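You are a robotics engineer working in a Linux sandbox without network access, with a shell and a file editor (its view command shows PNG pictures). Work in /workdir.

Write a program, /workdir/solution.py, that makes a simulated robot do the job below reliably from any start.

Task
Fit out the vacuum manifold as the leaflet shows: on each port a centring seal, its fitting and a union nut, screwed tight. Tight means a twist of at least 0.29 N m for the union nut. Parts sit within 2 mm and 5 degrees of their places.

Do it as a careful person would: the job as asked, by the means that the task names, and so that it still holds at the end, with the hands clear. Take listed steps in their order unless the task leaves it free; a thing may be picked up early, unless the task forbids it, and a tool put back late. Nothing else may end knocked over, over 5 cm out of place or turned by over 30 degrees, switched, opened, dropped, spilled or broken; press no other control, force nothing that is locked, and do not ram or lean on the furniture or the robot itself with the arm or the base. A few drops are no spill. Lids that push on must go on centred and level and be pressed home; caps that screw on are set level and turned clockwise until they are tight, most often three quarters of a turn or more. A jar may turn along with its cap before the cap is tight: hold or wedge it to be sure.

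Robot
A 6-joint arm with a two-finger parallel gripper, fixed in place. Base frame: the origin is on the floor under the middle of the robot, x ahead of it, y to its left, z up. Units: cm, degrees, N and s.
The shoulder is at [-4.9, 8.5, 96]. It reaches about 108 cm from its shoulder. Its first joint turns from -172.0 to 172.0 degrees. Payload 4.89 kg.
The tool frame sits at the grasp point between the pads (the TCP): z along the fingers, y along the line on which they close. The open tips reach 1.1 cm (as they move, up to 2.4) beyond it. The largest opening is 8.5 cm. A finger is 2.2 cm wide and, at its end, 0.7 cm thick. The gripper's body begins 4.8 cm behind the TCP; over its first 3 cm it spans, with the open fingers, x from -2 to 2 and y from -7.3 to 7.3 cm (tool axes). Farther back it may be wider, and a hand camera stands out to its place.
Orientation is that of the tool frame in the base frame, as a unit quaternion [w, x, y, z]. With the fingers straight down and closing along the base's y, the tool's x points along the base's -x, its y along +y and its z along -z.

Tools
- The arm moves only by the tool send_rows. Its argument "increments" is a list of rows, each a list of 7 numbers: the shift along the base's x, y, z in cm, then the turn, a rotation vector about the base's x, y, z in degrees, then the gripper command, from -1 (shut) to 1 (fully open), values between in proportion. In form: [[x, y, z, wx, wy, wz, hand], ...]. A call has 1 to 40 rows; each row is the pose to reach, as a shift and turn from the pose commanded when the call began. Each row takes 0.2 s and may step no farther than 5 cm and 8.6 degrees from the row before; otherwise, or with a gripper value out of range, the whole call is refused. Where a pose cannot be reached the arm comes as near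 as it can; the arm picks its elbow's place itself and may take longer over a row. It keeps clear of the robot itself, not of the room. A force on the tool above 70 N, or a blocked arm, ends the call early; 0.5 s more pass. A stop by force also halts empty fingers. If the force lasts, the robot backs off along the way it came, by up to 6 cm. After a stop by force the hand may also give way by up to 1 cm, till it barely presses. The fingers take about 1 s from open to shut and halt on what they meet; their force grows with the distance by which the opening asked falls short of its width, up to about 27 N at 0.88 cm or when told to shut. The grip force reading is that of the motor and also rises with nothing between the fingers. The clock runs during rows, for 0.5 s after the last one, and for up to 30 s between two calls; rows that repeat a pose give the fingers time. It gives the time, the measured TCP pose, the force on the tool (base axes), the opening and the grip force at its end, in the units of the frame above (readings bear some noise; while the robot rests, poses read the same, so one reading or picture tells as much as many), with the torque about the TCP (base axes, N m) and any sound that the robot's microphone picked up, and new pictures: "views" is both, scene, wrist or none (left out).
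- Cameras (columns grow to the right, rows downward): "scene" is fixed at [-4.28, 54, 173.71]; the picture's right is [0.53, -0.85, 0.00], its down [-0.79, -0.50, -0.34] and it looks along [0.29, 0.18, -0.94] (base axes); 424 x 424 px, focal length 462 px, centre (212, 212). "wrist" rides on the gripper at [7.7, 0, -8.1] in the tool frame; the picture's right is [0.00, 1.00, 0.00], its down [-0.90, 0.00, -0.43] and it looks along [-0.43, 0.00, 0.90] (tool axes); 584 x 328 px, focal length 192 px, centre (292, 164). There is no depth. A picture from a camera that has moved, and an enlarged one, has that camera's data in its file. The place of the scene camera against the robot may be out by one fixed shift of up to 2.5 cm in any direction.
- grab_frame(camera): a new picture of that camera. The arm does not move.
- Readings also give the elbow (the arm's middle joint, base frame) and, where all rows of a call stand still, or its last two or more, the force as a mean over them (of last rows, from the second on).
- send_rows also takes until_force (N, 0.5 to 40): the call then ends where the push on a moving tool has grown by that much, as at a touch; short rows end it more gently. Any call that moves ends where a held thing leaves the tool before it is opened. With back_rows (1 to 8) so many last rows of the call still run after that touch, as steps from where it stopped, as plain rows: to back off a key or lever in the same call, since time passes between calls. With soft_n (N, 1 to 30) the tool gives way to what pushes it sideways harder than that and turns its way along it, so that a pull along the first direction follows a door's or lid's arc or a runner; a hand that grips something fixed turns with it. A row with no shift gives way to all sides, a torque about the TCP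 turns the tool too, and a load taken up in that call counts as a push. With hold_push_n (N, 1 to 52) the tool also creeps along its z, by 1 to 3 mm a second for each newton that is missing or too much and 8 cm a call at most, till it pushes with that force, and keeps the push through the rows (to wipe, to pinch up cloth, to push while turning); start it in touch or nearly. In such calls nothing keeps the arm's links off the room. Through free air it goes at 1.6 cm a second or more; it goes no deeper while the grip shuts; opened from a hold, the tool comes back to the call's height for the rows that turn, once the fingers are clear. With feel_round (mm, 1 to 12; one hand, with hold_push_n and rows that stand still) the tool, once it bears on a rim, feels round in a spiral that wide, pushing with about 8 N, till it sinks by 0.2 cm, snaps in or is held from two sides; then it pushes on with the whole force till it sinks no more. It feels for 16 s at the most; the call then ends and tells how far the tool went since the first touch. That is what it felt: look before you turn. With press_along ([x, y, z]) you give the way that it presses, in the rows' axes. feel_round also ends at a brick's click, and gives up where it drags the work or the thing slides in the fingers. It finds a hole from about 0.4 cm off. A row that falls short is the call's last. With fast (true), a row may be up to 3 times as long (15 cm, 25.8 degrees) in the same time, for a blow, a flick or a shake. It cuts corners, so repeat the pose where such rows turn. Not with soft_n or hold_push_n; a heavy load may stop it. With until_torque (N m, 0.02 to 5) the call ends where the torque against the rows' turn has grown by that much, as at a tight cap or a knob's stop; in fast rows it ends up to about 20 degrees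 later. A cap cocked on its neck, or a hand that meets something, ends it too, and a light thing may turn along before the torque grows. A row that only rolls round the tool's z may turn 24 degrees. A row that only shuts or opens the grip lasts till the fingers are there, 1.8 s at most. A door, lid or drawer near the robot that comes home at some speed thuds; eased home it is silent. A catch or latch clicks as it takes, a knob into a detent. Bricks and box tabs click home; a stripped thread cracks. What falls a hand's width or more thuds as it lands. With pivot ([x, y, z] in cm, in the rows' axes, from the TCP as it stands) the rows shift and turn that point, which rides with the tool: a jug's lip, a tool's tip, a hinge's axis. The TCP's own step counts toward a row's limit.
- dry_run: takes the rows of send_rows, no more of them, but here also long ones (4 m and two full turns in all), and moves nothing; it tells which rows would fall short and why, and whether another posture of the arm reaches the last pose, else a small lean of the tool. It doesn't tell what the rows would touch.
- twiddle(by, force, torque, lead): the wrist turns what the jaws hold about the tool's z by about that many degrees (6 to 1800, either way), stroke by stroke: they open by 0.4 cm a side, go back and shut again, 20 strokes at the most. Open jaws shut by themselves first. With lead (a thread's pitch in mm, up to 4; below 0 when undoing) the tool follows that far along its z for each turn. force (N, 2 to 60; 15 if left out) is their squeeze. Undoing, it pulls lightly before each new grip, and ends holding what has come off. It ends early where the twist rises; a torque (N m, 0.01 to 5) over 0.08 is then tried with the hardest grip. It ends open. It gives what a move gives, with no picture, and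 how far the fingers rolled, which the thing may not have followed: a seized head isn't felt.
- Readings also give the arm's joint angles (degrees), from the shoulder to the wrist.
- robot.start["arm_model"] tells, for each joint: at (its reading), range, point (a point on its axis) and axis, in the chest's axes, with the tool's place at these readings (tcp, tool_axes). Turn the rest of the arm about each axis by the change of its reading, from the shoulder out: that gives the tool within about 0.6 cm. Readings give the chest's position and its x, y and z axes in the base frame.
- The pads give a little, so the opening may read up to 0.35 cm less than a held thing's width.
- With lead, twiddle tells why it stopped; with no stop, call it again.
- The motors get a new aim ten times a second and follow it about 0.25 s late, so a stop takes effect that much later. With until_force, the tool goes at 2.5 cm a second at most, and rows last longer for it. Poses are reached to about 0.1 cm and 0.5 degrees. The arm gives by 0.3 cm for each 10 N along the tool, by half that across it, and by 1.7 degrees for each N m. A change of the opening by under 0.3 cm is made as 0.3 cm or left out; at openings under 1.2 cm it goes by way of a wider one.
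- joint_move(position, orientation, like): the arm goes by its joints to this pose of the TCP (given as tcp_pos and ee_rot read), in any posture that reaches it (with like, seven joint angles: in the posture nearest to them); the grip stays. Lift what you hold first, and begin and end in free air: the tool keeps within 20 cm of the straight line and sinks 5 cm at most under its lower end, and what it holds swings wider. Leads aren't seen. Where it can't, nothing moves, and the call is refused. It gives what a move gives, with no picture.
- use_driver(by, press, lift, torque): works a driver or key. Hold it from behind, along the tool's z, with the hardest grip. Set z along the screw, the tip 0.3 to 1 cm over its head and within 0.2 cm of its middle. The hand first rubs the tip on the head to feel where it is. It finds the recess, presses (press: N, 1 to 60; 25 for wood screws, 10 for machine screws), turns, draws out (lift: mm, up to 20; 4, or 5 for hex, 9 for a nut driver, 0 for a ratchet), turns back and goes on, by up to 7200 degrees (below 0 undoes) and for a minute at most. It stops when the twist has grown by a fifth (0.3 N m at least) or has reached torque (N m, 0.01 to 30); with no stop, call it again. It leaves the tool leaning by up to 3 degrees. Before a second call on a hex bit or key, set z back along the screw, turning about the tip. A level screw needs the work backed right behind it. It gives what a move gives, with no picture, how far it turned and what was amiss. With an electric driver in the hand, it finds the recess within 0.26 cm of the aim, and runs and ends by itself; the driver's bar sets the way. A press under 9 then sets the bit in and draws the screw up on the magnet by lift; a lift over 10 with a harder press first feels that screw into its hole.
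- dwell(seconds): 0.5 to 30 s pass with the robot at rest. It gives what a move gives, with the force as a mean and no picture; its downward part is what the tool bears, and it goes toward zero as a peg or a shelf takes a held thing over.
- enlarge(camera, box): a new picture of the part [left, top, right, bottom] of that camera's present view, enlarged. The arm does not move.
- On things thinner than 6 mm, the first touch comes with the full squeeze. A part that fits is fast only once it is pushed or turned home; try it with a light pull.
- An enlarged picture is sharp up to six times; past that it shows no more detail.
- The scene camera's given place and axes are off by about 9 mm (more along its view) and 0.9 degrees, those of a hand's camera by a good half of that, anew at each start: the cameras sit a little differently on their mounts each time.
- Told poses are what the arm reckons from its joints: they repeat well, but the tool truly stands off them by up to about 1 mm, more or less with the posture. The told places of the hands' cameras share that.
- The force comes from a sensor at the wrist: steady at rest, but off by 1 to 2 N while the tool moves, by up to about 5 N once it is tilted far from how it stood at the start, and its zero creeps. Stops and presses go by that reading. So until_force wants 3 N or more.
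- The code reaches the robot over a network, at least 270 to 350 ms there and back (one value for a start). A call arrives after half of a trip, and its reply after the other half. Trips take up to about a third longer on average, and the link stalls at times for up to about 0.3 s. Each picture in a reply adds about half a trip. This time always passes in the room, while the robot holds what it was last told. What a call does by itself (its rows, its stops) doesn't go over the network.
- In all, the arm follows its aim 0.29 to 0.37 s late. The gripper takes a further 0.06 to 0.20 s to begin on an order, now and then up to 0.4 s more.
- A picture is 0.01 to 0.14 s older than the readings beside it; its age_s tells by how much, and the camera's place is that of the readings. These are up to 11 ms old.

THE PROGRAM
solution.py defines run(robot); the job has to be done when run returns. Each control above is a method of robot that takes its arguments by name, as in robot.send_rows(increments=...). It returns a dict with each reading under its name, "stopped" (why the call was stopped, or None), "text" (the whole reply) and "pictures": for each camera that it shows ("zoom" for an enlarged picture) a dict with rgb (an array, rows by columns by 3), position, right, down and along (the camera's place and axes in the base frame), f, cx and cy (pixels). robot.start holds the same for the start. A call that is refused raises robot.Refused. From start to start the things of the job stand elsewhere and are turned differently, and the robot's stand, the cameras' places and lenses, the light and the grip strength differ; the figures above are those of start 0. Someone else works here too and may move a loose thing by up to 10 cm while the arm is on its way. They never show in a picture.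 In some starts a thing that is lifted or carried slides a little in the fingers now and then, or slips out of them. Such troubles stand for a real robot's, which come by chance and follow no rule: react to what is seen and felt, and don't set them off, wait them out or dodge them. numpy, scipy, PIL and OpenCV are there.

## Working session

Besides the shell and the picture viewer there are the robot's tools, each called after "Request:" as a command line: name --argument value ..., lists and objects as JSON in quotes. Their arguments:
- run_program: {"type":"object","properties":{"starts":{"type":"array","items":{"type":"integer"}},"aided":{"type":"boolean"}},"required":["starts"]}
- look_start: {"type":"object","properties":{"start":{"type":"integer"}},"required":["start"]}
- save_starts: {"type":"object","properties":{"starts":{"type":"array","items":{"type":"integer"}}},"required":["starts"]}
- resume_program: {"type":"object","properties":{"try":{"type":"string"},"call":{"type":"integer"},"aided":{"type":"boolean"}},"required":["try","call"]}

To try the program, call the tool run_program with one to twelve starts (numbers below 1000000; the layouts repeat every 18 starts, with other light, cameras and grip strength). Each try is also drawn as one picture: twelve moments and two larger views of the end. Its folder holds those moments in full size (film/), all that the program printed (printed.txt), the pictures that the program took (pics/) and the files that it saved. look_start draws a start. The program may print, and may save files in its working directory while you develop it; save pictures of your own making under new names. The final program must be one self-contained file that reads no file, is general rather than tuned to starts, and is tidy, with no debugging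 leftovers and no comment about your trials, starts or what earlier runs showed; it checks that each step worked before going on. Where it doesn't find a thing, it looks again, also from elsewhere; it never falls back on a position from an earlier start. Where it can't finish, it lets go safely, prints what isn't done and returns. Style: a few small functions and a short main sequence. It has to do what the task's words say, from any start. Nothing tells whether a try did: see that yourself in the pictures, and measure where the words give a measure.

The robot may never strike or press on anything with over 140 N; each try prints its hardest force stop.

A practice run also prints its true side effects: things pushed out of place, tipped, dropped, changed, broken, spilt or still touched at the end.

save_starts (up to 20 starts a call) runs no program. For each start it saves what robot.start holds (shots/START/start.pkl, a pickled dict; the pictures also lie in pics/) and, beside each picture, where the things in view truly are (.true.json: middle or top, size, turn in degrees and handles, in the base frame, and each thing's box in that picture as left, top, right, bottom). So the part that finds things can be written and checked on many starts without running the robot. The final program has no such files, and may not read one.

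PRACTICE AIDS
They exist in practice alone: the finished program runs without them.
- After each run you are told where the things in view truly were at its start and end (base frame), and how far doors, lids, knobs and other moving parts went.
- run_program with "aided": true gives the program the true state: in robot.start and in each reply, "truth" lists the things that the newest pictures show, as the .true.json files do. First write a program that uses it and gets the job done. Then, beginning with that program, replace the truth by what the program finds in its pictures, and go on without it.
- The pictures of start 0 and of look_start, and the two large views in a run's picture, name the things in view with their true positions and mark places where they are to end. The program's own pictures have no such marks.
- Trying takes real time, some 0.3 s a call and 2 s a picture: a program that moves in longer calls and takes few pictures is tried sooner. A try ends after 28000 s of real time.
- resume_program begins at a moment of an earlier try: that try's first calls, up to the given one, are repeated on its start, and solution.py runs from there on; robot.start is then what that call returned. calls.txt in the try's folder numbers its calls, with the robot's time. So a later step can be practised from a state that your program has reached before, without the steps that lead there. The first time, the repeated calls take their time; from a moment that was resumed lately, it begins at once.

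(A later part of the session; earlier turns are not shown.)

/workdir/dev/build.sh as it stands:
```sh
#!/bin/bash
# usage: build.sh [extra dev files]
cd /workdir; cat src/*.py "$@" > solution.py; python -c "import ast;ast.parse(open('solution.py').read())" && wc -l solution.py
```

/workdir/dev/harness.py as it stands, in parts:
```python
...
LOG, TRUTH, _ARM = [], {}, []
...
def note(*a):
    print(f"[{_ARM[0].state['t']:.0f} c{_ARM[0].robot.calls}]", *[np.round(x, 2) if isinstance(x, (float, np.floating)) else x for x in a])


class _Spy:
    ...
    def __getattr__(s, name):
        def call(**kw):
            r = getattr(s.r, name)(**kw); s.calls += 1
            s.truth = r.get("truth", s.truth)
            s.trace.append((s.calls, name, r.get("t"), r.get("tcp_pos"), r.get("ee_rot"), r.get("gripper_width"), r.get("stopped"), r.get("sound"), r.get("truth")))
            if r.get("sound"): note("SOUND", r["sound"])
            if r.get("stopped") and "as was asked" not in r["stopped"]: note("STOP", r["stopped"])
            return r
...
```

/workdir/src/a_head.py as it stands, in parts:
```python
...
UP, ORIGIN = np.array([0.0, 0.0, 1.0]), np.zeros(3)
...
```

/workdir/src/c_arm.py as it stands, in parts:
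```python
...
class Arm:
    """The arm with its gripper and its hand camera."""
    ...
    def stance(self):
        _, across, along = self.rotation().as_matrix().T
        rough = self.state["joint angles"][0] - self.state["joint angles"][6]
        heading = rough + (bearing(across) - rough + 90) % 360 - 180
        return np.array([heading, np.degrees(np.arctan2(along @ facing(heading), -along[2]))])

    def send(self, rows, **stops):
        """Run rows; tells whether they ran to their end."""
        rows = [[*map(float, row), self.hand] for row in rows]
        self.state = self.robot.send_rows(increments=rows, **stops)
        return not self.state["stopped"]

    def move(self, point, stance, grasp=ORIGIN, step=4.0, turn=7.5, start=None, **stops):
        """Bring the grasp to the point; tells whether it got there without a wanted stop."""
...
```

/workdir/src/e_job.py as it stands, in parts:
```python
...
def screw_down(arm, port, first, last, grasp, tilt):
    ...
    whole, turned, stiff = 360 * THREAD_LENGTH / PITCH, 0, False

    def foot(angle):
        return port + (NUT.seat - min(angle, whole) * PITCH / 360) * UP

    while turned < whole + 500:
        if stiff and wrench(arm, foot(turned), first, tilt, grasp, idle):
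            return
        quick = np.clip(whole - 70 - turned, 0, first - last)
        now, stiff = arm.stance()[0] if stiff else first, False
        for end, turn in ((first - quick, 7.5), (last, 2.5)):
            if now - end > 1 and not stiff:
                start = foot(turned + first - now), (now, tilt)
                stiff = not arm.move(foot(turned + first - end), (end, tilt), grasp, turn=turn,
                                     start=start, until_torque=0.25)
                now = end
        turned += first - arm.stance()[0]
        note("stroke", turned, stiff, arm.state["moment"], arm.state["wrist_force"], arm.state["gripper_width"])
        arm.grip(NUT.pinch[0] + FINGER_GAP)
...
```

View /workdir/runs/011_start12/film.png

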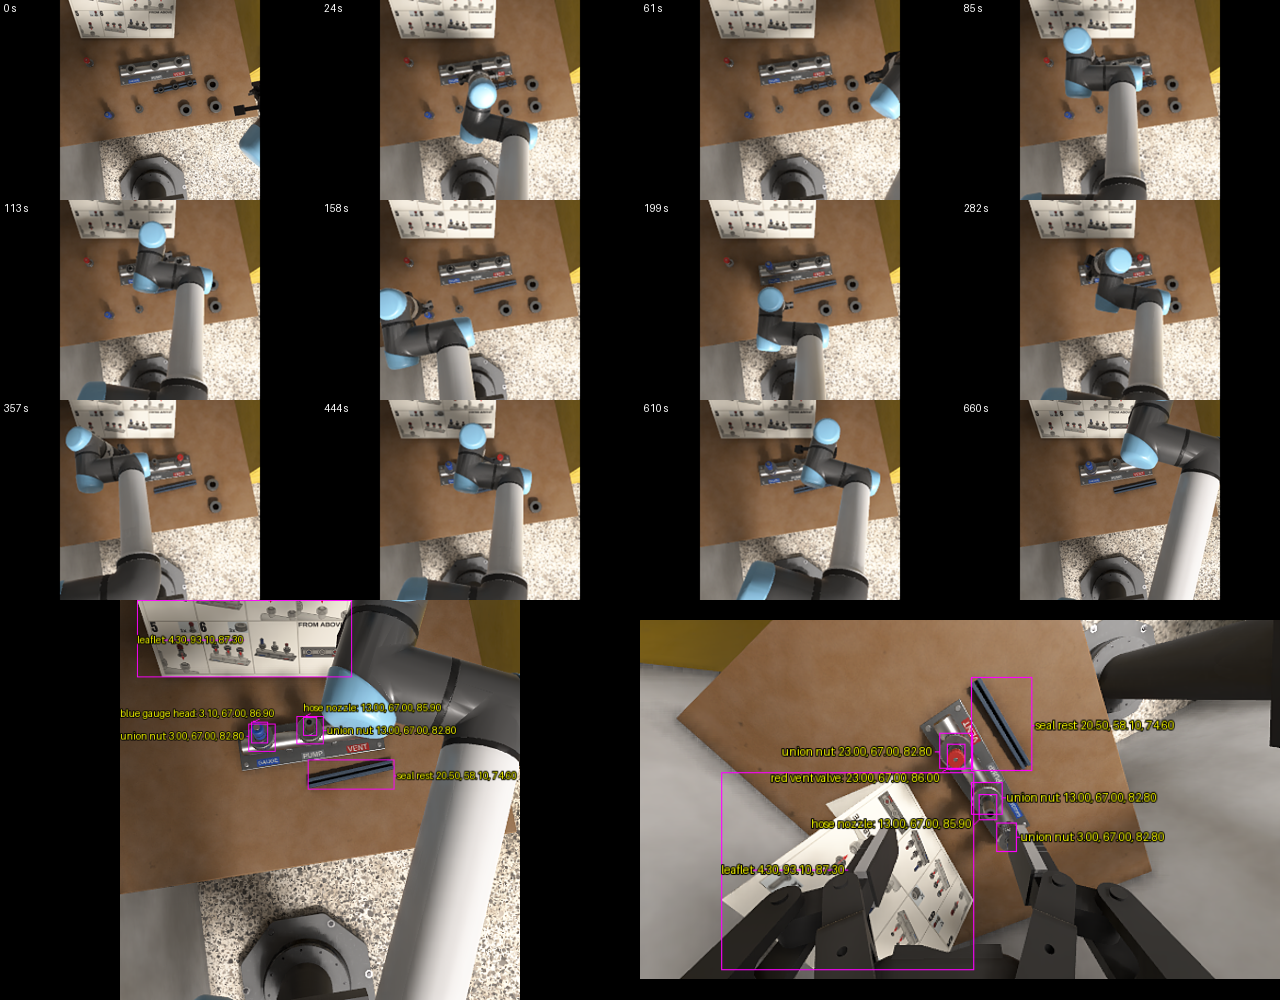

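```bash
cd /workdir && python - <<'E'
s=open('dev/harness.py').read()
s=s.replace('''    print(f"[{_ARM[0].state['t']:.0f} c{_ARM[0].robot.calls}]", *[np.round(x, 2) if isinstance(x, (float, np.floating)) else x for x in a])
''','''    with open("notes.txt", "a") as f:
        _print(f"[{_ARM[0].state['t']:.0f} c{_ARM[0].robot.calls}]", *[np.round(x, 2) if isinstance(x, (float, np.floating)) else x for x in a], file=f)


_print = print
def print(*a):
    _print(*a); note("PRINT", *a)
''')
s=s.replace('''"as was asked" not in r["stopped"]''','''"asked" not in r["stopped"]''')
open('dev/harness.py','w').write(s)
s=open('src/e_job.py').read()
s=s.replace("whole - 70 - turned","whole - 25 - turned").replace("(last, 2.5)","(last, 1.0)")
open('src/e_job.py','w').write(s)
E
dev/build.sh dev/harness.py dev/aided.py
```

```text
773 solution.py
```

Request:
run_program --starts '[0,1,2,6,9,10,11,13,16,17]' --aided true

```text
start 0: the program ran to its end; ended at 215 s after 133 calls; force stops 0; side effects: none; picture: runs/012_start0/film.png
truly, at the start (base frame, cm): centring seal middle [10.3, 62.6, 75.7], turned 35.0 degrees; blue gauge head middle [-12.7, 82.2, 77.7], turned -108.0 degrees; centring seal middle [15.6, 66.3, 75.7], turned 35.0 degrees; hose nozzle middle [18.5, 91.6, 76.7], turned 13.0 degrees; centring seal middle [21.0, 70.0, 75.7], turned 35.0 degrees; red vent valve middle [-9.0, 88.4, 76.8], turned -76.0 degrees; union nut middle [33.0, 74.4, 75.2], turned 49.0 degrees; union nut middle [35.1, 87.1, 75.2], turned -67.0 degrees; union nut middle [31.9, 63.5, 75.2], turned 13.0 degrees; seal rest middle [15.6, 66.3, 74.6], turned 35.0 degrees
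truly, at the end (base frame, cm): centring seal middle [23.0, 82.0, 83.0], turned 45.0 degrees; blue gauge head middle [3.0, 82.1, 86.9], turned -116.0 degrees; centring seal middle [5.6, 85.3, 75.1], turned -139.0 degrees; hose nozzle middle [15.9, 91.9, 75.3], turned -112.0 degrees; red vent valve middle [-9.0, 88.4, 76.8], turned -76.0 degrees; union nut middle [35.1, 87.1, 75.2], turned -67.0 degrees; union nut middle [31.9, 63.5, 75.2], turned 13.0 degrees; leaflet middle [17.0, 108.4, 87.3], turned 8.0 degrees; seal rest middle [15.6, 66.3, 74.6], turned 35.0 degrees
Not done: bad seat.

start 1: the program ran to its end; ended at 647 s after 291 calls; force stops 0; side effects: none; picture: runs/012_start1/film.png
truly, at the start (base frame, cm): centring seal middle [6.6, 52.9, 75.7], turned -3.0 degrees; blue gauge head middle [-8.2, 87.1, 77.7], turned 92.0 degrees; centring seal middle [13.1, 52.6, 75.7], turned -3.0 degrees; hose nozzle middle [18.9, 57.6, 76.7], turned 93.0 degrees; centring seal middle [19.6, 52.3, 75.7], turned -3.0 degrees; red vent valve middle [-7.0, 47.3, 76.8], turned 87.0 degrees; union nut middle [47.1, 62.2, 75.2], turned -179.0 degrees; union nut middle [29.4, 45.4, 75.2], turned -151.0 degrees; union nut middle [34.4, 55.5, 75.2], turned -71.0 degrees; seal rest middle [13.1, 52.6, 74.6], turned -3.0 degrees
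truly, at the end (base frame, cm): blue gauge head middle [8.0, 66.9, 86.9], turned 86.0 degrees; hose nozzle middle [18.0, 66.9, 85.9], turned 111.0 degrees; red vent valve middle [28.0, 67.1, 86.0], turned 79.0 degrees; union nut middle [28.0, 67.0, 82.8], turned 100.0 degrees; union nut middle [8.0, 67.0, 82.8], turned 122.0 degrees; union nut middle [18.0, 67.0, 82.8], turned -158.0 degrees; leaflet middle [22.1, 85.7, 87.3], turned -5.0 degrees; seal rest middle [13.1, 52.6, 74.6], turned -3.0 degrees
The manifold is fitted out.

start 2: the program ran to its end; ended at 697 s after 332 calls; force stops 0; side effects: none; picture: runs/012_start2/film.png
truly, at the start (base frame, cm): centring seal middle [29.4, 44.0, 75.7], turned -28.0 degrees; blue gauge head middle [57.6, 53.8, 77.7], turned 152.0 degrees; centring seal middle [35.2, 41.0, 75.7], turned -28.0 degrees; hose nozzle middle [29.4, 77.2, 76.7], turned 177.0 degrees; centring seal middle [40.9, 37.9, 75.7], turned -28.0 degrees; red vent valve middle [20.4, 78.0, 76.8], turned 165.0 degrees; union nut middle [48.5, 25.4, 75.2], turned 54.0 degrees; union nut middle [81.6, 39.3, 75.2], turned -138.0 degrees; union nut middle [57.8, 28.0, 75.2], turned 164.0 degrees; seal rest middle [35.2, 41.0, 74.6], turned -28.0 degrees
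truly, at the end (base frame, cm): blue gauge head middle [42.4, 59.3, 86.9], turned 153.0 degrees; hose nozzle middle [49.4, 52.3, 85.9], turned 152.0 degrees; red vent valve middle [56.6, 45.3, 86.0], turned 135.0 degrees; union nut middle [56.6, 45.3, 82.8], turned -46.0 degrees; union nut middle [49.5, 52.3, 82.8], turned 122.0 degrees; union nut middle [42.4, 59.4, 82.8], turned 63.0 degrees; leaflet middle [58.2, 76.4, 87.3], turned -38.0 degrees; seal rest middle [35.2, 41.0, 74.6], turned -28.0 degrees
Trying again: the union nut was moved.
The manifold is fitted out.

start 6: the program ran to its end; ended at 283 s after 201 calls; force stops 0; side effects: none; picture: runs/012_start6/film.png
truly, at the start (base frame, cm): centring seal middle [20.2, 62.5, 75.7], turned 11.0 degrees; blue gauge head middle [-23.6, 78.4, 77.7], turned 161.0 degrees; centring seal middle [26.6, 63.7, 75.7], turned 11.0 degrees; hose nozzle middle [11.5, 52.3, 76.7], turned 160.0 degrees; centring seal middle [33.0, 65.0, 75.7], turned 11.0 degrees; red vent valve middle [15.3, 83.1, 76.8], turned 124.0 degrees; union nut middle [41.7, 62.1, 75.2], turned 48.0 degrees; union nut middle [23.4, 83.6, 75.2], turned -161.0 degrees; union nut middle [41.4, 74.8, 75.2], turned 178.0 degrees
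truly, at the end (base frame, cm): centring seal middle [8.0, 72.0, 83.0], turned 89.0 degrees; blue gauge head middle [-23.6, 78.4, 77.7], turned 161.0 degrees; centring seal middle [18.0, 72.0, 83.0], turned 75.0 degrees; hose nozzle middle [11.5, 52.3, 76.7], turned 160.0 degrees; centring seal middle [25.5, 66.4, 74.8], turned 116.0 degrees; red vent valve middle [15.3, 83.1, 76.8], turned 124.0 degrees; union nut middle [41.7, 62.1, 75.2], turned 48.0 degrees; union nut middle [23.4, 83.6, 75.2], turned -161.0 degrees; union nut middle [41.4, 74.8, 75.2], turned 178.0 degrees; seal rest middle [26.8, 62.5, 74.6], turned 5.0 degrees
Trying again: stopped in row 4: the held thing left the tool; the commanded pose is now the measured one.
Trying again: no centring seal is to be seen within reach.
Trying again: no centring seal is to be seen within reach.
Trying again: no centring seal is to be seen within reach.
Trying again: no centring seal is to be seen within reach.
Not done: the centring seal could not be fitted.

start 9: the program ran to its end; ended at 758 s after 351 calls; force stops 0; side effects: none; picture: runs/012_start9/film.png
truly, at the start (base frame, cm): centring seal middle [9.6, 63.9, 75.7], turned 9.0 degrees; blue gauge head middle [-19.5, 89.4, 77.7], turned -174.0 degrees; centring seal middle [16.0, 64.9, 75.7], turned 9.0 degrees; hose nozzle middle [-0.6, 63.6, 76.7], turned -80.0 degrees; centring seal middle [22.5, 65.8, 75.7], turned 9.0 degrees; red vent valve middle [-14.8, 79.5, 76.8], turned 41.0 degrees; union nut middle [9.6, 74.9, 75.2], turned 168.0 degrees; union nut middle [33.2, 63.9, 75.2], turned -138.0 degrees; union nut middle [37.4, 77.0, 75.2], turned 178.0 degrees
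truly, at the end (base frame, cm): blue gauge head middle [3.0, 82.0, 86.9], turned 174.0 degrees; hose nozzle middle [13.1, 82.0, 85.9], turned -84.0 degrees; red vent valve middle [23.0, 82.1, 86.0], turned 29.0 degrees; union nut middle [23.0, 82.0, 82.8], turned 45.0 degrees; union nut middle [13.0, 82.0, 82.8], turned 129.0 degrees; union nut middle [3.0, 82.0, 82.8], turned -81.0 degrees; leaflet middle [10.4, 105.9, 87.3], turned 11.0 degrees; seal rest middle [16.0, 64.9, 74.6], turned 9.0 degrees
Trying again: the hose nozzle was moved.
The manifold is fitted out.

start 10: the program ran to its end; ended at 731 s after 337 calls; force stops 0; side effects: none; picture: runs/012_start10/film.png
truly, at the start (base frame, cm): centring seal middle [27.5, 39.0, 75.7], turned -30.0 degrees; blue gauge head middle [24.7, 78.9, 77.7], turned 20.0 degrees; centring seal middle [33.1, 35.7, 75.7], turned -30.0 degrees; hose nozzle middle [28.1, 65.7, 76.7], turned -91.0 degrees; centring seal middle [38.7, 32.4, 75.7], turned -30.0 degrees; red vent valve middle [39.1, 44.4, 76.8], turned -111.0 degrees; union nut middle [71.9, 28.2, 75.2], turned 157.0 degrees; union nut middle [51.7, 54.5, 75.2], turned -15.0 degrees; union nut middle [47.1, 29.0, 75.2], turned 8.0 degrees
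truly, at the end (base frame, cm): blue gauge head middle [38.9, 55.8, 86.9], turned -8.0 degrees; hose nozzle middle [45.9, 48.8, 85.9], turned -113.0 degrees; red vent valve middle [53.0, 41.7, 86.0], turned -145.0 degrees; union nut middle [46.0, 48.8, 82.8], turned 63.0 degrees; union nut middle [53.0, 41.7, 82.8], turned -136.0 degrees; union nut middle [38.9, 55.9, 82.8], turned -97.0 degrees; leaflet middle [67.5, 60.5, 87.3], turned -44.0 degrees; seal rest middle [33.1, 35.7, 74.6], turned -30.0 degrees
Trying again: the union nut was moved.
The manifold is fitted out.

start 11: the program ran to its end; ended at 728 s after 331 calls; force stops 0; side effects: none; picture: runs/012_start11/film.png
truly, at the start (base frame, cm): centring seal middle [9.9, 62.0, 75.7], turned -3.0 degrees; blue gauge head middle [-14.5, 72.6, 77.7], turned 132.0 degrees; centring seal middle [16.4, 61.6, 75.7], turned -3.0 degrees; hose nozzle middle [2.3, 60.2, 76.7], turned 156.0 degrees; centring seal middle [22.9, 61.3, 75.7], turned -3.0 degrees; red vent valve middle [-10.5, 88.5, 76.8], turned -35.0 degrees; union nut middle [16.2, 69.6, 75.2], turned -4.0 degrees; union nut middle [9.8, 85.5, 75.2], turned -20.0 degrees; union nut middle [34.4, 73.0, 75.2], turned -115.0 degrees; seal rest middle [16.4, 61.6, 74.6], turned -3.0 degrees
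truly, at the end (base frame, cm): blue gauge head middle [3.0, 77.0, 86.9], turned 121.0 degrees; hose nozzle middle [13.0, 77.0, 85.9], turned 158.0 degrees; red vent valve middle [23.0, 77.0, 86.0], turned -43.0 degrees; union nut middle [3.0, 77.0, 82.8], turned 137.0 degrees; union nut middle [23.0, 77.0, 82.8], turned -124.0 degrees; union nut middle [13.0, 77.0, 82.8], turned 154.0 degrees; leaflet middle [16.5, 103.7, 87.3], turned 9.0 degrees; seal rest middle [16.4, 61.6, 74.6], turned -3.0 degrees
Trying again: the union nut was moved.
The manifold is fitted out.

start 13: the program ran to its end; ended at 684 s after 315 calls; force stops 0; side effects: none; picture: runs/012_start13/film.png
truly, at the start (base frame, cm): centring seal middle [4.8, 52.1, 75.7], turned -9.0 degrees; blue gauge head middle [-30.1, 71.5, 77.7], turned 166.0 degrees; centring seal middle [11.2, 51.1, 75.7], turned -9.0 degrees; hose nozzle middle [-15.4, 51.9, 76.7], turned -105.0 degrees; centring seal middle [17.6, 50.0, 75.7], turned -9.0 degrees; red vent valve middle [-38.6, 72.9, 76.8], turned -98.0 degrees; union nut middle [29.8, 82.3, 75.2], turned 135.0 degrees; union nut middle [-2.6, 74.1, 75.2], turned 154.0 degrees; union nut middle [29.4, 67.2, 75.2], turned 142.0 degrees; seal rest middle [11.2, 51.1, 74.6], turned -9.0 degrees
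truly, at the end (base frame, cm): blue gauge head middle [-7.0, 67.1, 86.9], turned 142.0 degrees; hose nozzle middle [3.0, 66.9, 85.9], turned -124.0 degrees; red vent valve middle [13.0, 66.9, 86.0], turned -126.0 degrees; union nut middle [-7.0, 67.0, 82.8], turned 36.0 degrees; union nut middle [13.0, 67.0, 82.8], turned 33.0 degrees; union nut middle [3.0, 67.0, 82.8], turned 39.0 degrees; seal rest middle [11.2, 51.1, 74.6], turned -9.0 degrees; leaflet middle [-9.0, 91.8, 87.3], turned -7.0 degrees
The manifold is fitted out.

start 16: the program ran to its end; ended at 358 s after 236 calls; force stops 0; side effects: none; picture: runs/012_start16/film.png
truly, at the start (base frame, cm): centring seal middle [34.8, 49.9, 75.7], turned -46.0 degrees; blue gauge head middle [27.1, 55.7, 77.7], turned 143.0 degrees; centring seal middle [39.4, 45.3, 75.7], turned -46.0 degrees; hose nozzle middle [25.8, 63.7, 76.7], turned -161.0 degrees; centring seal middle [43.9, 40.7, 75.7], turned -46.0 degrees; red vent valve middle [18.9, 61.2, 76.8], turned 168.0 degrees; union nut middle [49.4, 22.0, 75.2], turned 121.0 degrees; union nut middle [80.1, 28.8, 75.2], turned -106.0 degrees; union nut middle [62.2, 21.6, 75.2], turned -18.0 degrees; seal rest middle [39.4, 45.3, 74.6], turned -46.0 degrees
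truly, at the end (base frame, cm): centring seal middle [56.6, 38.2, 83.0], turned -46.0 degrees; blue gauge head middle [42.4, 52.3, 86.9], turned 124.0 degrees; hose nozzle middle [49.5, 45.2, 85.9], turned 176.0 degrees; red vent valve middle [23.4, 62.0, 75.5], turned 77.0 degrees; union nut middle [49.4, 22.0, 75.2], turned 121.0 degrees; union nut middle [80.1, 28.8, 75.2], turned -106.0 degrees; union nut middle [62.2, 21.6, 75.2], turned -18.0 degrees
Trying again: stopped in row 4: the held thing left the tool; the commanded pose is now the measured one.
Trying again: no red vent valve is to be seen within reach.
Trying again: no red vent valve is to be seen within reach.
Trying again: no red vent valve is to be seen within reach.
Trying again: no red vent valve is to be seen within reach.
Not done: the red vent valve could not be fitted.

start 17: the program ran to its end; ended at 690 s after 313 calls; force stops 0; side effects: none; picture: runs/012_start17/film.png
truly, at the start (base frame, cm): centring seal middle [32.4, 52.7, 75.7], turned -44.0 degrees; blue gauge head middle [53.2, 68.2, 77.7], turned 107.0 degrees; centring seal middle [37.1, 48.2, 75.7], turned -44.0 degrees; hose nozzle middle [45.4, 51.9, 76.7], turned 68.0 degrees; centring seal middle [41.7, 43.6, 75.7], turned -44.0 degrees; red vent valve middle [34.4, 80.9, 76.8], turned 179.0 degrees; union nut middle [48.6, 30.7, 75.2], turned -3.0 degrees; union nut middle [55.6, 37.4, 75.2], turned 51.0 degrees; union nut middle [86.3, 51.1, 75.2], turned -56.0 degrees
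truly, at the end (base frame, cm): blue gauge head middle [46.0, 62.9, 86.9], turned 100.0 degrees; hose nozzle middle [53.0, 55.9, 85.9], turned 61.0 degrees; red vent valve middle [60.1, 48.8, 86.0], turned 157.0 degrees; union nut middle [46.0, 62.9, 82.8], turned -110.0 degrees; union nut middle [53.0, 55.9, 82.8], turned -65.0 degrees; union nut middle [60.1, 48.8, 82.8], turned -161.0 degrees; leaflet middle [64.4, 77.1, 87.3], turned -45.0 degrees; seal rest middle [37.1, 48.2, 74.6], turned -44.0 degrees
The manifold is fitted out.
```

```bash
cd /workdir; grep -v "grip \|confirm" runs/012_start0/notes.txt | cut -c1-200; for s in 6 16; do echo == $s; grep -A12 -m1 -B3 "STOP\|SOUND" runs/012_start$s/notes.txt | cut -c1-260; done; echo; grep -h "ports\|twists" runs/012_*/notes.txt | cut -c1-150
```

```text
[60 c48] survey 9
[60 c48] ports [13.08 82.04 82.93] 89.98 camera [ -0.36  -4.04 -10.64] [ 0.03  0.02 -0.07]
[78 c58] held centring seal true-exp [-0.08  0.01 -0.01] tilt 0 seen-exp [0.02 0.13 0.11] 0.57
[86 c61] gap centring seal [-0.   -0.01  0.1 ] [0.0, -0.3, 0.1]
[89 c64] inspect centring seal true-exp [-0.08 -0.04 -0.08] tilt 0 seen-exp [ 0.   -0.04  0.04] 0.74
[108 c75] held centring seal true-exp [-0.08  0.04  0.03] tilt 0 seen-exp [0.   0.08 0.18] 0.53
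[115 c78] gap centring seal [ 0.05 -0.    0.07] [0.0, 0.1, -0.3]
[118 c81] inspect centring seal true-exp [-0.08 -0.04 -0.08] tilt 0 seen-exp [0.   0.02 0.01] 0.71
[137 c92] held centring seal true-exp [-0.03  0.08  0.06] tilt 0 seen-exp [0.01 0.07 0.27] 0.53
[144 c95] gap centring seal [-0.01  0.01  0.11] [0.2, -0.1, -0.1]
[148 c98] inspect centring seal true-exp [-0.08 -0.03 -0.08] tilt 0 seen-exp [ 0.   -0.02  0.02] 0.72
[169 c109] held blue gauge head true-exp [-0.08  0.01 -0.  ] tilt 0 seen-exp [0.01 0.14 0.08] 0.4
[177 c112] gap blue gauge head [ 0.02  0.02 -0.1 ] [0.4, -0.1, 0.3]
[180 c115] inspect blue gauge head true-exp [-0.08  0.06 -0.13] tilt 0 seen-exp [ 0.05 -0.03  0.18] 0.48
[202 c126] held hose nozzle true-exp [-0.05  0.    0.02] tilt 0 seen-exp [ 0.02 -0.02  0.19] 0.51
[209 c129] gap hose nozzle [0.02 0.05 0.09] [1.5, 0.3, -1.2]
[212 c132] inspect hose nozzle true-exp [  2.82   9.86 -10.63] tilt 100 seen-exp [-0.07  0.23 -0.25] 0.1
[212 c132] PRINT Not done: bad seat.
== 6
[120 c81] inspect centring seal true-exp [-0.03  0.07 -0.  ] tilt 0 seen-exp [-0.01 -0.02  0.04] 0.71
[120 c81] grip centring seal [33.  65.  75.2] [103.08   0.  ] room [1.81]
[128 c86] confirm centring seal seen-true [-0.   -0.03  0.  ] 0.66
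[135 c90] STOP stopped in row 4: the held thing left the tool; the commanded pose is now the measured one
[136 c90] PRINT Trying again: stopped in row 4: the held thing left the tool; the commanded pose is now the measured one.
[145 c97] TILTED {'name': 'centring seal', 'centre': [25.5, 66.4, 74.8], 'size': [3.2, 3.2, 1.1], 'yaw': 116.0, 'tilt': 162, 'foot_top_z': [73.6, 76.0]}
[156 c104] TILTED {'name': 'centring seal', 'centre': [25.5, 66.4, 74.8], 'size': [3.2, 3.2, 1.1], 'yaw': 116.0, 'tilt': 162, 'foot_top_z': [73.6, 76.0]}
[164 c112] survey 6
[164 c112] PRINT Trying again: no centring seal is to be seen within reach.
[174 c119] TILTED {'name': 'centring seal', 'centre': [25.5, 66.4, 74.8], 'size': [3.2, 3.2, 1.1], 'yaw': 116.0, 'tilt': 162, 'foot_top_z': [73.6, 76.0]}
[186 c126] TILTED {'name': 'centring seal', 'centre': [25.5, 66.4, 74.8], 'size': [3.2, 3.2, 1.1], 'yaw': 116.0, 'tilt': 162, 'foot_top_z': [73.6, 76.0]}
[194 c134] survey 6
[194 c134] PRINT Trying again: no centring seal is to be seen within reach.
[204 c141] TILTED {'name': 'centring seal', 'centre': [25.5, 66.4, 74.8], 'size': [3.2, 3.2, 1.1], 'yaw': 116.0, 'tilt': 162, 'foot_top_z': [73.6, 76.0]}
[215 c148] TILTED {'name': 'centring seal', 'centre': [25.5, 66.4, 74.8], 'size': [3.2, 3.2, 1.1], 'yaw': 116.0, 'tilt': 162, 'foot_top_z': [73.6, 76.0]}
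[223 c156] survey 6
== 16
[203 c132] inspect hose nozzle true-exp [ 0.   -0.06 -0.03] tilt 0 seen-exp [ 0.03 -0.02 -0.13] 0.59
[203 c132] grip red vent valve [18.9 61.2 74. ] [72.84  0.  ] room [9.17]
[212 c137] confirm red vent valve seen-true [-0.05 -0.03  0.  ] 0.46
[218 c140] STOP stopped in row 4: the held thing left the tool; the commanded pose is now the measured one
[220 c140] PRINT Trying again: stopped in row 4: the held thing left the tool; the commanded pose is now the measured one.
[233 c149] TILTED {'name': 'red vent valve', 'centre': [23.4, 62.0, 75.5], 'size': [3.6, 3.6, 5.6], 'yaw': 77.0, 'tilt': 98, 'foot_top_z': [72.8, 78.2]}
[236 c151] TILTED {'name': 'red vent valve', 'centre': [23.4, 62.0, 75.5], 'size': [3.6, 3.6, 5.6], 'yaw': 77.0, 'tilt': 98, 'foot_top_z': [72.8, 78.2]}
[247 c159] survey 3
[247 c159] PRINT Trying again: no red vent valve is to be seen within reach.
[261 c168] TILTED {'name': 'red vent valve', 'centre': [23.4, 62.0, 75.5], 'size': [3.6, 3.6, 5.6], 'yaw': 77.0, 'tilt': 98, 'foot_top_z': [72.8, 78.2]}
[264 c170] TILTED {'name': 'red vent valve', 'centre': [23.4, 62.0, 75.5], 'size': [3.6, 3.6, 5.6], 'yaw': 77.0, 'tilt': 98, 'foot_top_z': [72.8, 78.2]}
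[274 c178] survey 3
[274 c178] PRINT Trying again: no red vent valve is to be seen within reach.
[288 c187] TILTED {'name': 'red vent valve', 'centre': [23.4, 62.0, 75.5], 'size': [3.6, 3.6, 5.6], 'yaw': 77.0, 'tilt': 98, 'foot_top_z': [72.8, 78.2]}
[291 c189] TILTED {'name': 'red vent valve', 'centre': [23.4, 62.0, 75.5], 'size': [3.6, 3.6, 5.6], 'yaw': 77.0, 'tilt': 98, 'foot_top_z': [72.8, 78.2]}
[302 c197] survey 3

[60 c48] ports [13.08 82.04 82.93] 89.98 camera [ -0.36  -4.04 -10.64] [ 0.03  0.02 -0.07]
[58 c48] ports [17.96 67.01 82.78] 90.19 camera [ -0.39  -3.46 -11.28] [-0.4  -0.02 -0.31]
[370 c192] twists [0.51]
[509 c241] twists [0.13 0.23 0.38 0.51]
[640 c287] twists [0.49]
[61 c48] ports [45.9  48.76 82.81] 45.08 camera [ -0.21  -3.71 -10.5 ] [0.06 0.45 0.53]
[401 c204] twists [0.33 0.29 0.19 0.09 0.12 0.09 0.18 0.54]
[553 c262] twists [0.25 0.18 0.06 0.07 0.24 0.31 0.58]
[724 c333] twists [0.09 0.1  0.35 0.57]
[57 c48] ports [12.98 76.99 82.83] 89.81 camera [  0.04  -2.91 -11.38] [ 0.61 -0.45 -0.5 ]
[416 c207] twists [-0.36  0.55]
[590 c280] twists [ 0.33 -0.03  0.21  0.19  0.46]
[722 c327] twists [0.41 0.57]
[58 c48] ports [ 2.98 67.   82.89] 90.0 camera [ -0.43  -3.8  -11.18] [-0.01 -0.42  0.17]
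[394 c205] twists [0.29 0.38 0.34 0.19 0.19 0.17 0.2  0.09 0.51]
[546 c263] twists [0.23 0.14 0.13 0.16 0.16 0.44 0.61]
[678 c311] twists [0.4  0.46]
[57 c48] ports [49.5  45.26 82.83] 44.89 camera [ -0.1   -3.74 -10.24] [-0.22  0.03  0.28]
[59 c48] ports [53.13 55.86 82.96] 44.87 camera [  0.4   -3.34 -10.96] [-0.28  0.27  0.  ]
[384 c198] twists [0.23 0.68]
[528 c251] twists [0.43 0.53]
[684 c309] twists [0.2  0.13 0.1  0.09 0.46]
[56 c48] ports [49.46 52.34 82.74] 45.25 camera [-0.07 -3.47 -9.29] [ 0.28  0.05 -0.  ]
[413 c225] twists [0.39 0.25 0.22 0.19 0.15 0.47]
[555 c278] twists [0.27 0.48]
[691 c328] twists [0.2  0.35 0.44 0.48]
[60 c48] ports [18.03 71.93 82.85] 90.02 camera [ -0.3   -3.66 -10.58] [-0.03  0.11  0.82]
[55 c48] ports [13.06 81.99 82.89] 89.88 camera [  0.12  -3.71 -10.07] [0.23 0.14 0.27]
[461 c238] twists [0.52]
[600 c291] twists [0.29 0.4  0.2  0.2  0.18 0.4  0.63]
[753 c347] twists [0.39 0.39 0.39]
```

```bash
cd /workdir && cat > dev/tr.py <<'E'
import pickle,sys,numpy as np,glob
from scipy.spatial.transform import Rotation as R
np.set_printoptions(precision=2,suppress=True)
# moved things and in-hand slides, from the truth of every reply
for d in sys.argv[1:]:
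    T=pickle.load(open(d+'/log.pkl','rb'))['trace']; print('==',d, sum(t[8] is not None for t in T), len(T))
    last=None
    for n,name,t,p,q,w,stop,snd,truth in T:
        if p is None or not truth: continue
        rot=R.from_quat(np.roll(q,-1))
        near=[(np.linalg.norm(np.array(x['centre'])-p),x) for x in truth if x['name'] not in('seal rest','leaflet')]
        near=[x for dd,x in sorted(near,key=lambda a:a[0]) if dd<4.5 and abs(w-{'centring seal':3.2,'union nut':5.15,'blue gauge head':2.4,'hose nozzle':1.85,'red vent valve':2.2}[x['name']])<0.45]
        if near:
            x=near[0]; loc=rot.inv().apply(np.array(x['centre'])-p)
            if last is not None and last[0]==x['name'] and (np.linalg.norm(loc-last[1])>0.25 or abs(x['tilt']-last[2])>2): print('  slide',n,t,x['name'],last[1],loc,last[2],x['tilt'],w,p)
            last=(x['name'],loc,x['tilt'])
        else: last=None
E
python dev/tr.py runs/012_start*
```

```text
== runs/012_start0 133 133
  slide 129 209.2 hose nozzle [0.69 0.08 1.57] [-0.64  0.08  1.76] 0 16 1.8 [13.09, 82.07, 87.92]
== runs/012_start1 291 291
== runs/012_start10 337 337
  slide 163 288.3 union nut [-0.21 -0.09  1.63] [-0.1   0.12  1.54] 0 0 5.22 [38.43, 56.48, 84.86]
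== runs/012_start11 331 331
== runs/012_start13 315 315
== runs/012_start16 236 236
== runs/012_start17 313 313
  slide 216 425.0 union nut [-0.1   0.11  1.74] [ 0.1  -0.09  1.71] 0 0 5.16 [53.12, 55.85, 85.21]
  slide 223 447.3 union nut [-0.12  0.09  1.89] [ 0.06 -0.09  1.86] 0 0 5.21 [53.1, 55.88, 85.16]
  slide 230 469.8 union nut [-0.03  0.11  1.92] [ 0.12 -0.09  1.86] 0 0 5.16 [53.13, 55.83, 84.96]
== runs/012_start2 332 332
== runs/012_start6 201 201
== runs/012_start9 351 351
```

```bash
cd /workdir && cat > dev/ev.py <<'E'
import pickle,sys,numpy as np
from scipy.spatial.transform import Rotation as R
np.set_printoptions(precision=2,suppress=True)
d,name,a,b=sys.argv[1],sys.argv[2],int(sys.argv[3]),int(sys.argv[4])
for n,call,t,p,q,w,stop,snd,truth in pickle.load(open(d+'/log.pkl','rb'))['trace']:
    if a<=n<=b: print(n,call,t,p,w,(stop or '')[:40],snd or '',[(x['centre'],x['yaw'],x['tilt']) for x in truth or [] if name in x['name']])
E
python dev/ev.py runs/012_start0 nozzle 121 132; python dev/ev.py runs/012_start6 "centring" 86 92;  python dev/ev.py runs/012_start16 valve 137 142
cat > dev/mv.py <<'E'
import pickle,sys,numpy as np
for d in sys.argv[1:]:
    T=pickle.load(open(d+'/log.pkl','rb'))['trace']; known=[]; lastp=None
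    for n,call,t,p,q,w,stop,snd,truth in T:
        lastp=p or lastp
        for x in truth or []:
            c=np.array(x['centre'])
            if x['foot_top_z'][0]<75.3 and x['name']!='leaflet' and not any(k[0]==x['name'] and np.linalg.norm(k[1]-c)<0.7 for k in known):
                if n>48: print(d[-7:],n,t,lastp,x['name'],x['centre'],x['yaw'],x['tilt'],[(k[1].tolist(),k[2],k[3]) for k in known if k[0]==x['name'] and np.linalg.norm(k[1]-c)<12])
                known.append([x['name'],c,x['yaw'],n])
            for k in known:
                if k[0]==x['name'] and np.linalg.norm(k[1]-c)<0.7: k[3]=n
E
python dev/mv.py runs/012_start*
```

```text
121 send_rows 193.8 [18.5, 91.64, 78.41] 3.33   [([18.5, 91.6, 76.7], 13.0, 0)]
122 send_rows 195.5 [18.51, 91.64, 78.42] 1.77   [([18.5, 91.6, 76.7], 13.0, 0)]
123 send_rows 197.5 [18.53, 91.6, 93.67] 1.77   [([18.5, 91.6, 91.9], 13.0, 0)]
124 send_rows 200.6 [13.07, 82.06, 93.61] 1.77   [([13.0, 82.1, 91.9], 75.0, 1)]
125 send_rows 202.2 [13.04, 82.08, 89.38] 1.77   [([13.0, 82.1, 87.6], 74.0, 0)]
126 enlarge None None None   [([13.0, 82.1, 87.6], 74.0, 0)]
127 send_rows 204.1 [13.09, 81.98, 89.4] 1.77   [([13.0, 82.0, 87.6], 75.0, 1)]
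128 send_rows 205.8 [13.07, 82.07, 88.92] 1.77   [([13.0, 82.1, 87.2], 74.0, 0)]
129 send_rows 209.2 [13.09, 82.07, 87.92] 1.8 stopped in row 13: the force on the tool  [([13.0, 83.4, 86.6], 72.0, 16)]
130 send_rows 210.8 [13.12, 82.07, 87.91] 3.39   [([15.9, 92.0, 75.3], -112.0, 100)]
131 send_rows 212.3 [13.1, 82.02, 95.32] 3.39   [([15.9, 91.9, 75.3], -112.0, 100)]
132 enlarge None None None   [([15.9, 91.9, 75.3], -112.0, 100)]
86 enlarge None None None   [([8.0, 72.0, 83.0], 89.0, 0), ([18.0, 72.0, 83.0], 75.0, 0), ([33.0, 65.0, 75.7], 11.0, 0)]
87 send_rows 130.8 [33.02, 65.01, 77.65] 4.68   [([8.0, 72.0, 83.0], 89.0, 0), ([18.0, 72.0, 83.0], 75.0, 0), ([33.0, 65.0, 75.7], 11.0, 0)]
88 send_rows 132.7 [33.03, 65.01, 77.68] 3.21   [([8.0, 72.0, 83.0], 89.0, 0), ([18.0, 72.0, 83.0], 75.0, 0), ([33.1, 65.0, 75.7], 11.0, 0)]
89 send_rows 134.6 [33.01, 65.04, 89.59] 3.21   [([8.0, 72.0, 83.0], 89.0, 0), ([18.0, 72.0, 83.0], 75.0, 0), ([33.0, 65.0, 87.6], 11.0, 0)]
90 send_rows 136.2 [28.08, 71.89, 89.47] 0.0 stopped in row 4: the held thing left th  [([8.0, 72.0, 83.0], 89.0, 0), ([18.0, 72.0, 83.0], 75.0, 0), ([25.5, 66.4, 74.8], 116.0, 162)]
91 send_rows 138.1 [28.08, 71.87, 89.46] 4.71   [([8.0, 72.0, 83.0], 89.0, 0), ([18.0, 72.0, 83.0], 75.0, 0), ([25.5, 66.4, 74.8], 116.0, 162)]
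92 send_rows 139.5 [28.1, 71.88, 92.57] 4.71   [([8.0, 72.0, 83.0], 89.0, 0), ([18.0, 72.0, 83.0], 75.0, 0), ([25.5, 66.4, 74.8], 116.0, 162)]
137 enlarge None None None   [([18.9, 61.2, 76.8], 168.0, 0)]
138 send_rows 216.6 [18.88, 61.21, 78.52] 3.71   [([18.9, 61.2, 76.8], 168.0, 0)]
139 send_rows 218.2 [18.89, 61.21, 78.53] 2.32   [([18.9, 61.2, 76.8], 168.0, 0)]
140 send_rows 220.1 [18.9, 61.2, 93.23] 0.0 stopped in row 4: the held thing left th  [([23.4, 62.0, 75.5], 76.0, 98)]
141 send_rows 221.9 [18.91, 61.22, 93.25] 3.68   [([23.4, 62.0, 75.5], 77.0, 98)]
142 send_rows 223.4 [18.89, 61.18, 100.84] 3.68   [([23.4, 62.0, 75.5], 77.0, 98)]
_start0 130 210.8 [13.12, 82.07, 87.91] centring seal [5.6, 85.3, 75.1] -139.0 180 []
_start0 130 210.8 [13.12, 82.07, 87.91] hose nozzle [15.9, 92.0, 75.3] -112.0 100 [([18.5, 91.6, 76.7], 13.0, 122)]
start10 269 563.7 [51.69, 54.54, 81.38] union nut [48.5, 60.0, 75.2] -14.0 0 [([51.7, 54.5, 75.2], -15.0, 268)]
start11 214 430.1 [34.39, 73.04, 81.45] union nut [36.9, 78.7, 75.3] -114.0 0 [([34.4, 73.0, 75.2], -115.0, 213)]
start11 215 None [34.39, 73.04, 81.45] union nut [38.1, 81.8, 75.2] -113.0 0 [([34.4, 73.0, 75.2], -115.0, 213), ([36.9, 78.7, 75.3], -114.0, 214)]
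start16 140 220.1 [18.9, 61.2, 93.23] red vent valve [23.4, 62.0, 75.5] 76.0 98 [([18.9, 61.2, 76.8], 168.0, 139)]
_start2 152 245.3 [47.73, 25.03, 81.12] union nut [50.8, 19.6, 75.3] 49.0 0 [([48.5, 25.4, 75.2], 54.0, 151), ([57.8, 28.0, 75.2], 164.0, 151)]
_start2 153 None [47.73, 25.03, 81.12] union nut [51.1, 18.8, 75.2] 49.0 0 [([48.5, 25.4, 75.2], 54.0, 151), ([57.8, 28.0, 75.2], 164.0, 152), ([50.8, 19.6, 75.3], 49.0, 152)]
_start6 90 136.2 [28.08, 71.89, 89.47] centring seal [25.5, 66.4, 74.8] 116.0 162 [([20.2, 62.5, 75.7], 11.0, 54), ([26.6, 63.7, 75.7], 11.0, 71), ([33.0, 65.0, 75.7], 11.0, 88)]
_start6 90 136.2 [28.08, 71.89, 89.47] seal rest [26.8, 62.5, 74.6] 5.0 0 [([26.6, 63.7, 74.6], 11.0, 89)]
_start9 119 179.4 [-0.61, 63.58, 85.85] hose nozzle [2.4, 68.8, 76.7] -83.0 0 [([-0.6, 63.6, 76.7], -80.0, 118)]
_start9 120 None [-0.61, 63.58, 85.85] hose nozzle [3.4, 70.3, 76.7] -86.0 0 [([-0.6, 63.6, 76.7], -80.0, 118), ([2.4, 68.8, 76.7], -83.0, 119)]
```

```bash
cd /workdir && python dev/ev.py runs/012_start0 centring 127 130; sed -n 120,135p runs/012_start0/calls.txt; grep -h "gap" runs/012_*/notes.txt | awk '{$1="";$2="";print}' | sort | cut -c1-90 | awk 'NR%2==0' | head -50
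```

```text
127 send_rows 204.1 [13.09, 81.98, 89.4] 1.77   [([23.0, 82.0, 83.0], 45.0, 0), ([13.0, 82.0, 83.0], 88.0, 0), ([3.0, 82.0, 83.0], 92.0, 0)]
128 send_rows 205.8 [13.07, 82.07, 88.92] 1.77   [([23.0, 82.0, 83.0], 45.0, 0), ([13.0, 82.0, 83.0], 88.0, 0), ([3.0, 82.0, 83.0], 92.0, 0)]
129 send_rows 209.2 [13.09, 82.07, 87.92] 1.8 stopped in row 13: the force on the tool  [([23.0, 82.0, 83.0], 45.0, 0), ([13.0, 82.0, 83.0], 15.0, 0), ([3.0, 82.0, 83.0], 92.0, 0)]
130 send_rows 210.8 [13.12, 82.07, 87.91] 3.39   [([23.0, 82.0, 83.0], 45.0, 0), ([5.6, 85.3, 75.1], -139.0, 180), ([3.0, 82.0, 83.0], 92.0, 0)]
120 189.4 s enlarge
121 193.8 s send_rows
122 195.5 s send_rows
123 197.5 s send_rows
124 200.6 s send_rows
125 202.2 s send_rows
126 202.5 s enlarge
127 204.1 s send_rows
128 205.8 s send_rows
129 209.2 s send_rows
130 210.8 s send_rows
131 212.3 s send_rows
132 212.8 s enlarge
133 215.0 s send_rows
  gap blue gauge head [ 0.01 0.09 -0.09] [-0.4, 0.7, -0.3]
  gap blue gauge head [ 0.06 -0.02 0.08] [-0.5, 0.9, 1.2]
  gap blue gauge head [-0. -0.02 0.05] [0.1, 0.1, 0.4]
  gap blue gauge head [-0.02 -0.07 -0.12] [0.7, 0.9, 1.4]
  gap centring seal [ 0.01 -0.03 0.14] [-0.6, 1.0, -0.1]
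  gap centring seal [ 0.02 -0.01 0.15] [0.2, 0.1, 1.2]
  gap centring seal [ 0.02 -0.03 0.23] [-0.2, 0.5, -0.1]
  gap centring seal [ 0.05 -0. 0.07] [0.0, 0.1, -0.3]
  gap centring seal [ 0.05 -0.04 0.13] [-0.2, 0.3, -0.8]
  gap centring seal [-0. -0.01 0.26] [0.2, 0.2, 0.8]
  gap centring seal [-0.01 -0.01 0.05] [-0.3, -0.4, 1.1]
  gap centring seal [-0.01 -0.06 0.1 ] [-0.1, 0.3, 1.1]
  gap centring seal [-0.03 0.05 0.1 ] [0.0, 0.5, 1.0]
  gap centring seal [-0.04 -0.04 0.13] [0.2, 0.1, 0.9]
  gap centring seal [-0.07 -0.05 0.25] [0.2, -0.1, 1.2]
  gap centring seal [0.01 0.01 0.14] [0.8, 0.6, 1.0]
  gap centring seal [0.01 0.04 0.11] [-0.3, -0.2, 0.8]
  gap centring seal [0.02 0.07 0.22] [0.1, 0.6, 0.3]
  gap centring seal [0.04 0.03 0.25] [0.3, 0.2, 0.9]
  gap hose nozzle [ 0.06 -0.03 -0.07] [-0.5, 0.7, 0.4]
  gap hose nozzle [-0.01 -0.01 -0.04] [-0.4, 0.3, 0.6]
  gap hose nozzle [-0.02 0. 0.07] [-0.2, -0.7, -0.1]
  gap hose nozzle [0.02 0.01 0.05] [0.2, 0.6, 0.1]
  gap red vent valve [-0.01 -0.06 -0.02] [0.0, 1.0, -0.3]
  gap red vent valve [-0.02 0.01 -0.08] [-0.2, 0.7, 0.4]
  gap red vent valve [-0.04 -0. 0.03] [-0.1, -0.1, 0.2]
  gap red vent valve [-0.04 0.04 0.04] [0.4, 0.5, 0.3]
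  gap union nut [ 0.01 0. -0.04] [-0.4, 0.0, -4.2]
  gap union nut [ 0.02 0.01 -0.03] [0.8, 0.3, -2.6]
  gap union nut [ 0.05 -0.02 0.03] [1.3, 1.2, -4.0]
  gap union nut [ 0.06 -0.02 0.08] [0.0, -0.6, -0.3]
  gap union nut [-0. 0. -0.07] [-1.6, 0.4, -0.1]
  gap union nut [-0.02 -0.01 -0.04] [0.2, 0.8, -2.8]
  gap union nut [-0.03 0.03 0.12] [-0.6, 0.5, -2.6]
  gap union nut [-0.04 -0.01 0.01] [0.1, -1.5, -5.9]
  gap union nut [-0.04 0. 0.08] [-0.3, 0.1, -2.0]
  gap union nut [0.01 0. 0.01] [0.9, -1.5, -2.4]
```

```bash
cd /workdir && cat > dev/exp7.py <<'E'


def run(robot):
    arm = Arm.__new__(Arm); arm.robot, arm.state, arm.hand = robot, robot.start, -1.0
    def rep(tag):
        r = arm.state
        print(tag, r['tcp_pos'], r['wrist_force'], r['moment'], r['gripper_width'], [(x['centre'], x['yaw'], x['tilt']) for x in r.get('truth', []) if abs(x['centre'][0]-13) < 3 and x['centre'][2] > 80])
    arm.send([[0,0,-0.55,0,0,0]]*2); rep('a')
    for k in range(16):
        arm.send([[0,0,-0.05,0,0,0]]*2); rep(k)
E
dev/build.sh dev/exp7.py
```

```text
646 solution.py
```

Request:
resume_program --try "012_start0" --call 128 --aided true

```text
start 0: the program ran to its end; ended at 230 s after 17 calls; force stops 0; side effects: vm nozzle is still touched; picture: runs/013_start0/film.png
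truly, at the start (base frame, cm): centring seal middle [10.3, 62.6, 75.7], turned 35.0 degrees; blue gauge head middle [-12.7, 82.2, 77.7], turned -108.0 degrees; centring seal middle [15.6, 66.3, 75.7], turned 35.0 degrees; hose nozzle middle [18.5, 91.6, 76.7], turned 13.0 degrees; centring seal middle [21.0, 70.0, 75.7], turned 35.0 degrees; red vent valve middle [-9.0, 88.4, 76.8], turned -76.0 degrees; union nut middle [33.0, 74.4, 75.2], turned 49.0 degrees; union nut middle [35.1, 87.1, 75.2], turned -67.0 degrees; union nut middle [31.9, 63.5, 75.2], turned 13.0 degrees; seal rest middle [15.6, 66.3, 74.6], turned 35.0 degrees
truly, at the end (base frame, cm): centring seal middle [23.0, 82.0, 83.0], turned 45.0 degrees; blue gauge head middle [3.0, 82.1, 86.9], turned -116.0 degrees; centring seal middle [2.8, 93.6, 74.5], turned -61.0 degrees; hose nozzle middle [13.0, 81.5, 86.5], turned 78.0 degrees; centring seal middle [3.0, 82.0, 83.0], turned 92.0 degrees; red vent valve middle [-9.0, 88.4, 76.8], turned -76.0 degrees; union nut middle [33.0, 74.4, 75.2], turned 49.0 degrees; union nut middle [35.1, 87.1, 75.2], turned -67.0 degrees; seal rest middle [15.6, 66.3, 74.6], turned 35.0 degrees; leaflet middle [17.0, 108.4, 87.3], turned 8.0 degrees
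a [13.09, 82.11, 88.38] [1.9, 0.1, -1.0] [0.0, 0.23, 0.19] 1.77 [([13.0, 82.0, 83.0], 88.0, 0), ([13.0, 82.1, 86.6], 74.0, 0)]
0 [13.09, 82.11, 88.4] [2.1, 0.2, -0.6] [-0.03, 0.25, 0.19] 1.77 [([13.0, 82.0, 83.0], 88.0, 0), ([13.0, 82.1, 86.7], 74.0, 0)]
1 [13.1, 82.09, 88.26] [1.5, 0.1, -0.9] [0.02, 0.18, 0.14] 1.77 [([13.0, 82.0, 83.0], 88.0, 0), ([13.0, 82.1, 86.5], 74.0, 0)]
2 [13.1, 82.09, 88.27] [1.7, 0.1, -0.7] [0.0, 0.19, 0.16] 1.77 [([13.0, 82.0, 83.0], 88.0, 0), ([13.0, 82.1, 86.5], 74.0, 0)]
3 [13.07, 82.11, 88.16] [1.5, -0.1, -0.8] [0.04, 0.19, 0.14] 1.77 [([13.0, 82.0, 83.0], 88.0, 0), ([13.0, 82.1, 86.4], 74.0, 0)]
4 [13.07, 82.11, 88.17] [1.6, -0.3, -0.8] [0.05, 0.21, 0.15] 1.77 [([13.0, 82.0, 83.0], 88.0, 0), ([13.0, 82.1, 86.4], 74.0, 0)]
5 [13.08, 82.11, 88.17] [1.7, 0.0, -0.8] [0.02, 0.21, 0.14] 1.77 [([13.0, 82.0, 83.0], 88.0, 0), ([13.0, 82.1, 86.4], 74.0, 0)]
6 [13.07, 82.11, 88.05] [1.9, 0.1, -0.9] [0.01, 0.22, 0.16] 1.77 [([13.0, 82.0, 83.0], 88.0, 0), ([13.0, 82.1, 86.3], 74.0, 0)]
7 [13.07, 82.11, 88.05] [1.8, 0.1, -0.9] [0.0, 0.22, 0.15] 1.77 [([13.0, 82.0, 83.0], 88.0, 0), ([13.0, 82.1, 86.3], 74.0, 0)]
8 [13.09, 82.12, 87.93] [1.7, 0.0, -1.0] [0.03, 0.22, 0.16] 1.77 [([13.0, 82.0, 83.0], 88.0, 0), ([13.0, 82.1, 86.2], 74.0, 0)]
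9 [13.09, 82.12, 87.94] [1.8, 0.0, -0.9] [0.03, 0.22, 0.17] 1.77 [([13.0, 82.0, 83.0], 88.0, 0), ([13.0, 82.1, 86.2], 74.0, 0)]
10 [13.09, 82.11, 87.8] [1.6, -0.1, -0.9] [0.02, 0.19, 0.14] 1.77 [([13.0, 81.5, 86.7], 78.0, 23)]
11 [13.11, 82.1, 87.82] [1.7, 0.1, -1.0] [0.02, 0.19, 0.15] 1.77 [([13.0, 81.5, 86.7], 78.0, 23)]
12 [13.12, 82.1, 87.69] [1.6, -0.1, -1.0] [0.04, 0.19, 0.14] 1.77 [([13.1, 81.5, 86.6], 78.0, 23)]
13 [13.12, 82.1, 87.7] [1.7, -0.1, -0.8] [0.03, 0.2, 0.15] 1.77 [([13.0, 81.5, 86.6], 78.0, 23)]
14 [13.12, 82.1, 87.7] [1.7, -0.3, -0.8] [0.05, 0.2, 0.14] 1.77 [([13.1, 81.5, 86.6], 78.0, 23)]
15 [13.1, 82.11, 87.59] [1.8, -0.1, -0.8] [0.03, 0.21, 0.16] 1.77 [([13.0, 81.5, 86.5], 78.0, 23)]
```

```bash
cd /workdir && cat > dev/exp7.py <<'E'


def run(robot):
    arm = Arm.__new__(Arm); arm.robot, arm.state, arm.hand = robot, robot.start, -1.0
    def rep(tag):
        r = arm.state; T=[(x['centre'], x['yaw'], x['tilt']) for x in r.get('truth', []) if abs(x['centre'][0]-13) < 3 and x['centre'][2] > 80]
        print(tag, r['tcp_pos'], r['wrist_force'], T)
        return len(T)==2 and T[1][2]<4
    st=arm.stance()
    for dx,dy in ((0,-0.1),(-0.1,-0.1),(0.1,-0.1),(0,-0.2),(-0.1,0),(0,0),(0.05,0.03)):
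        p=np.array([13.08+dx,82.07+dy,88.6])
        arm.move(p+2*UP,st); arm.move(p,st); arm.move(p,st)
        arm.move(p-1.2*UP,st,step=0.1,until_force=4)
        if not rep((dx,dy)): break
        arm.move(p,st,step=0.2)
E
dev/build.sh dev/exp7.py
```

```text
651 solution.py
```

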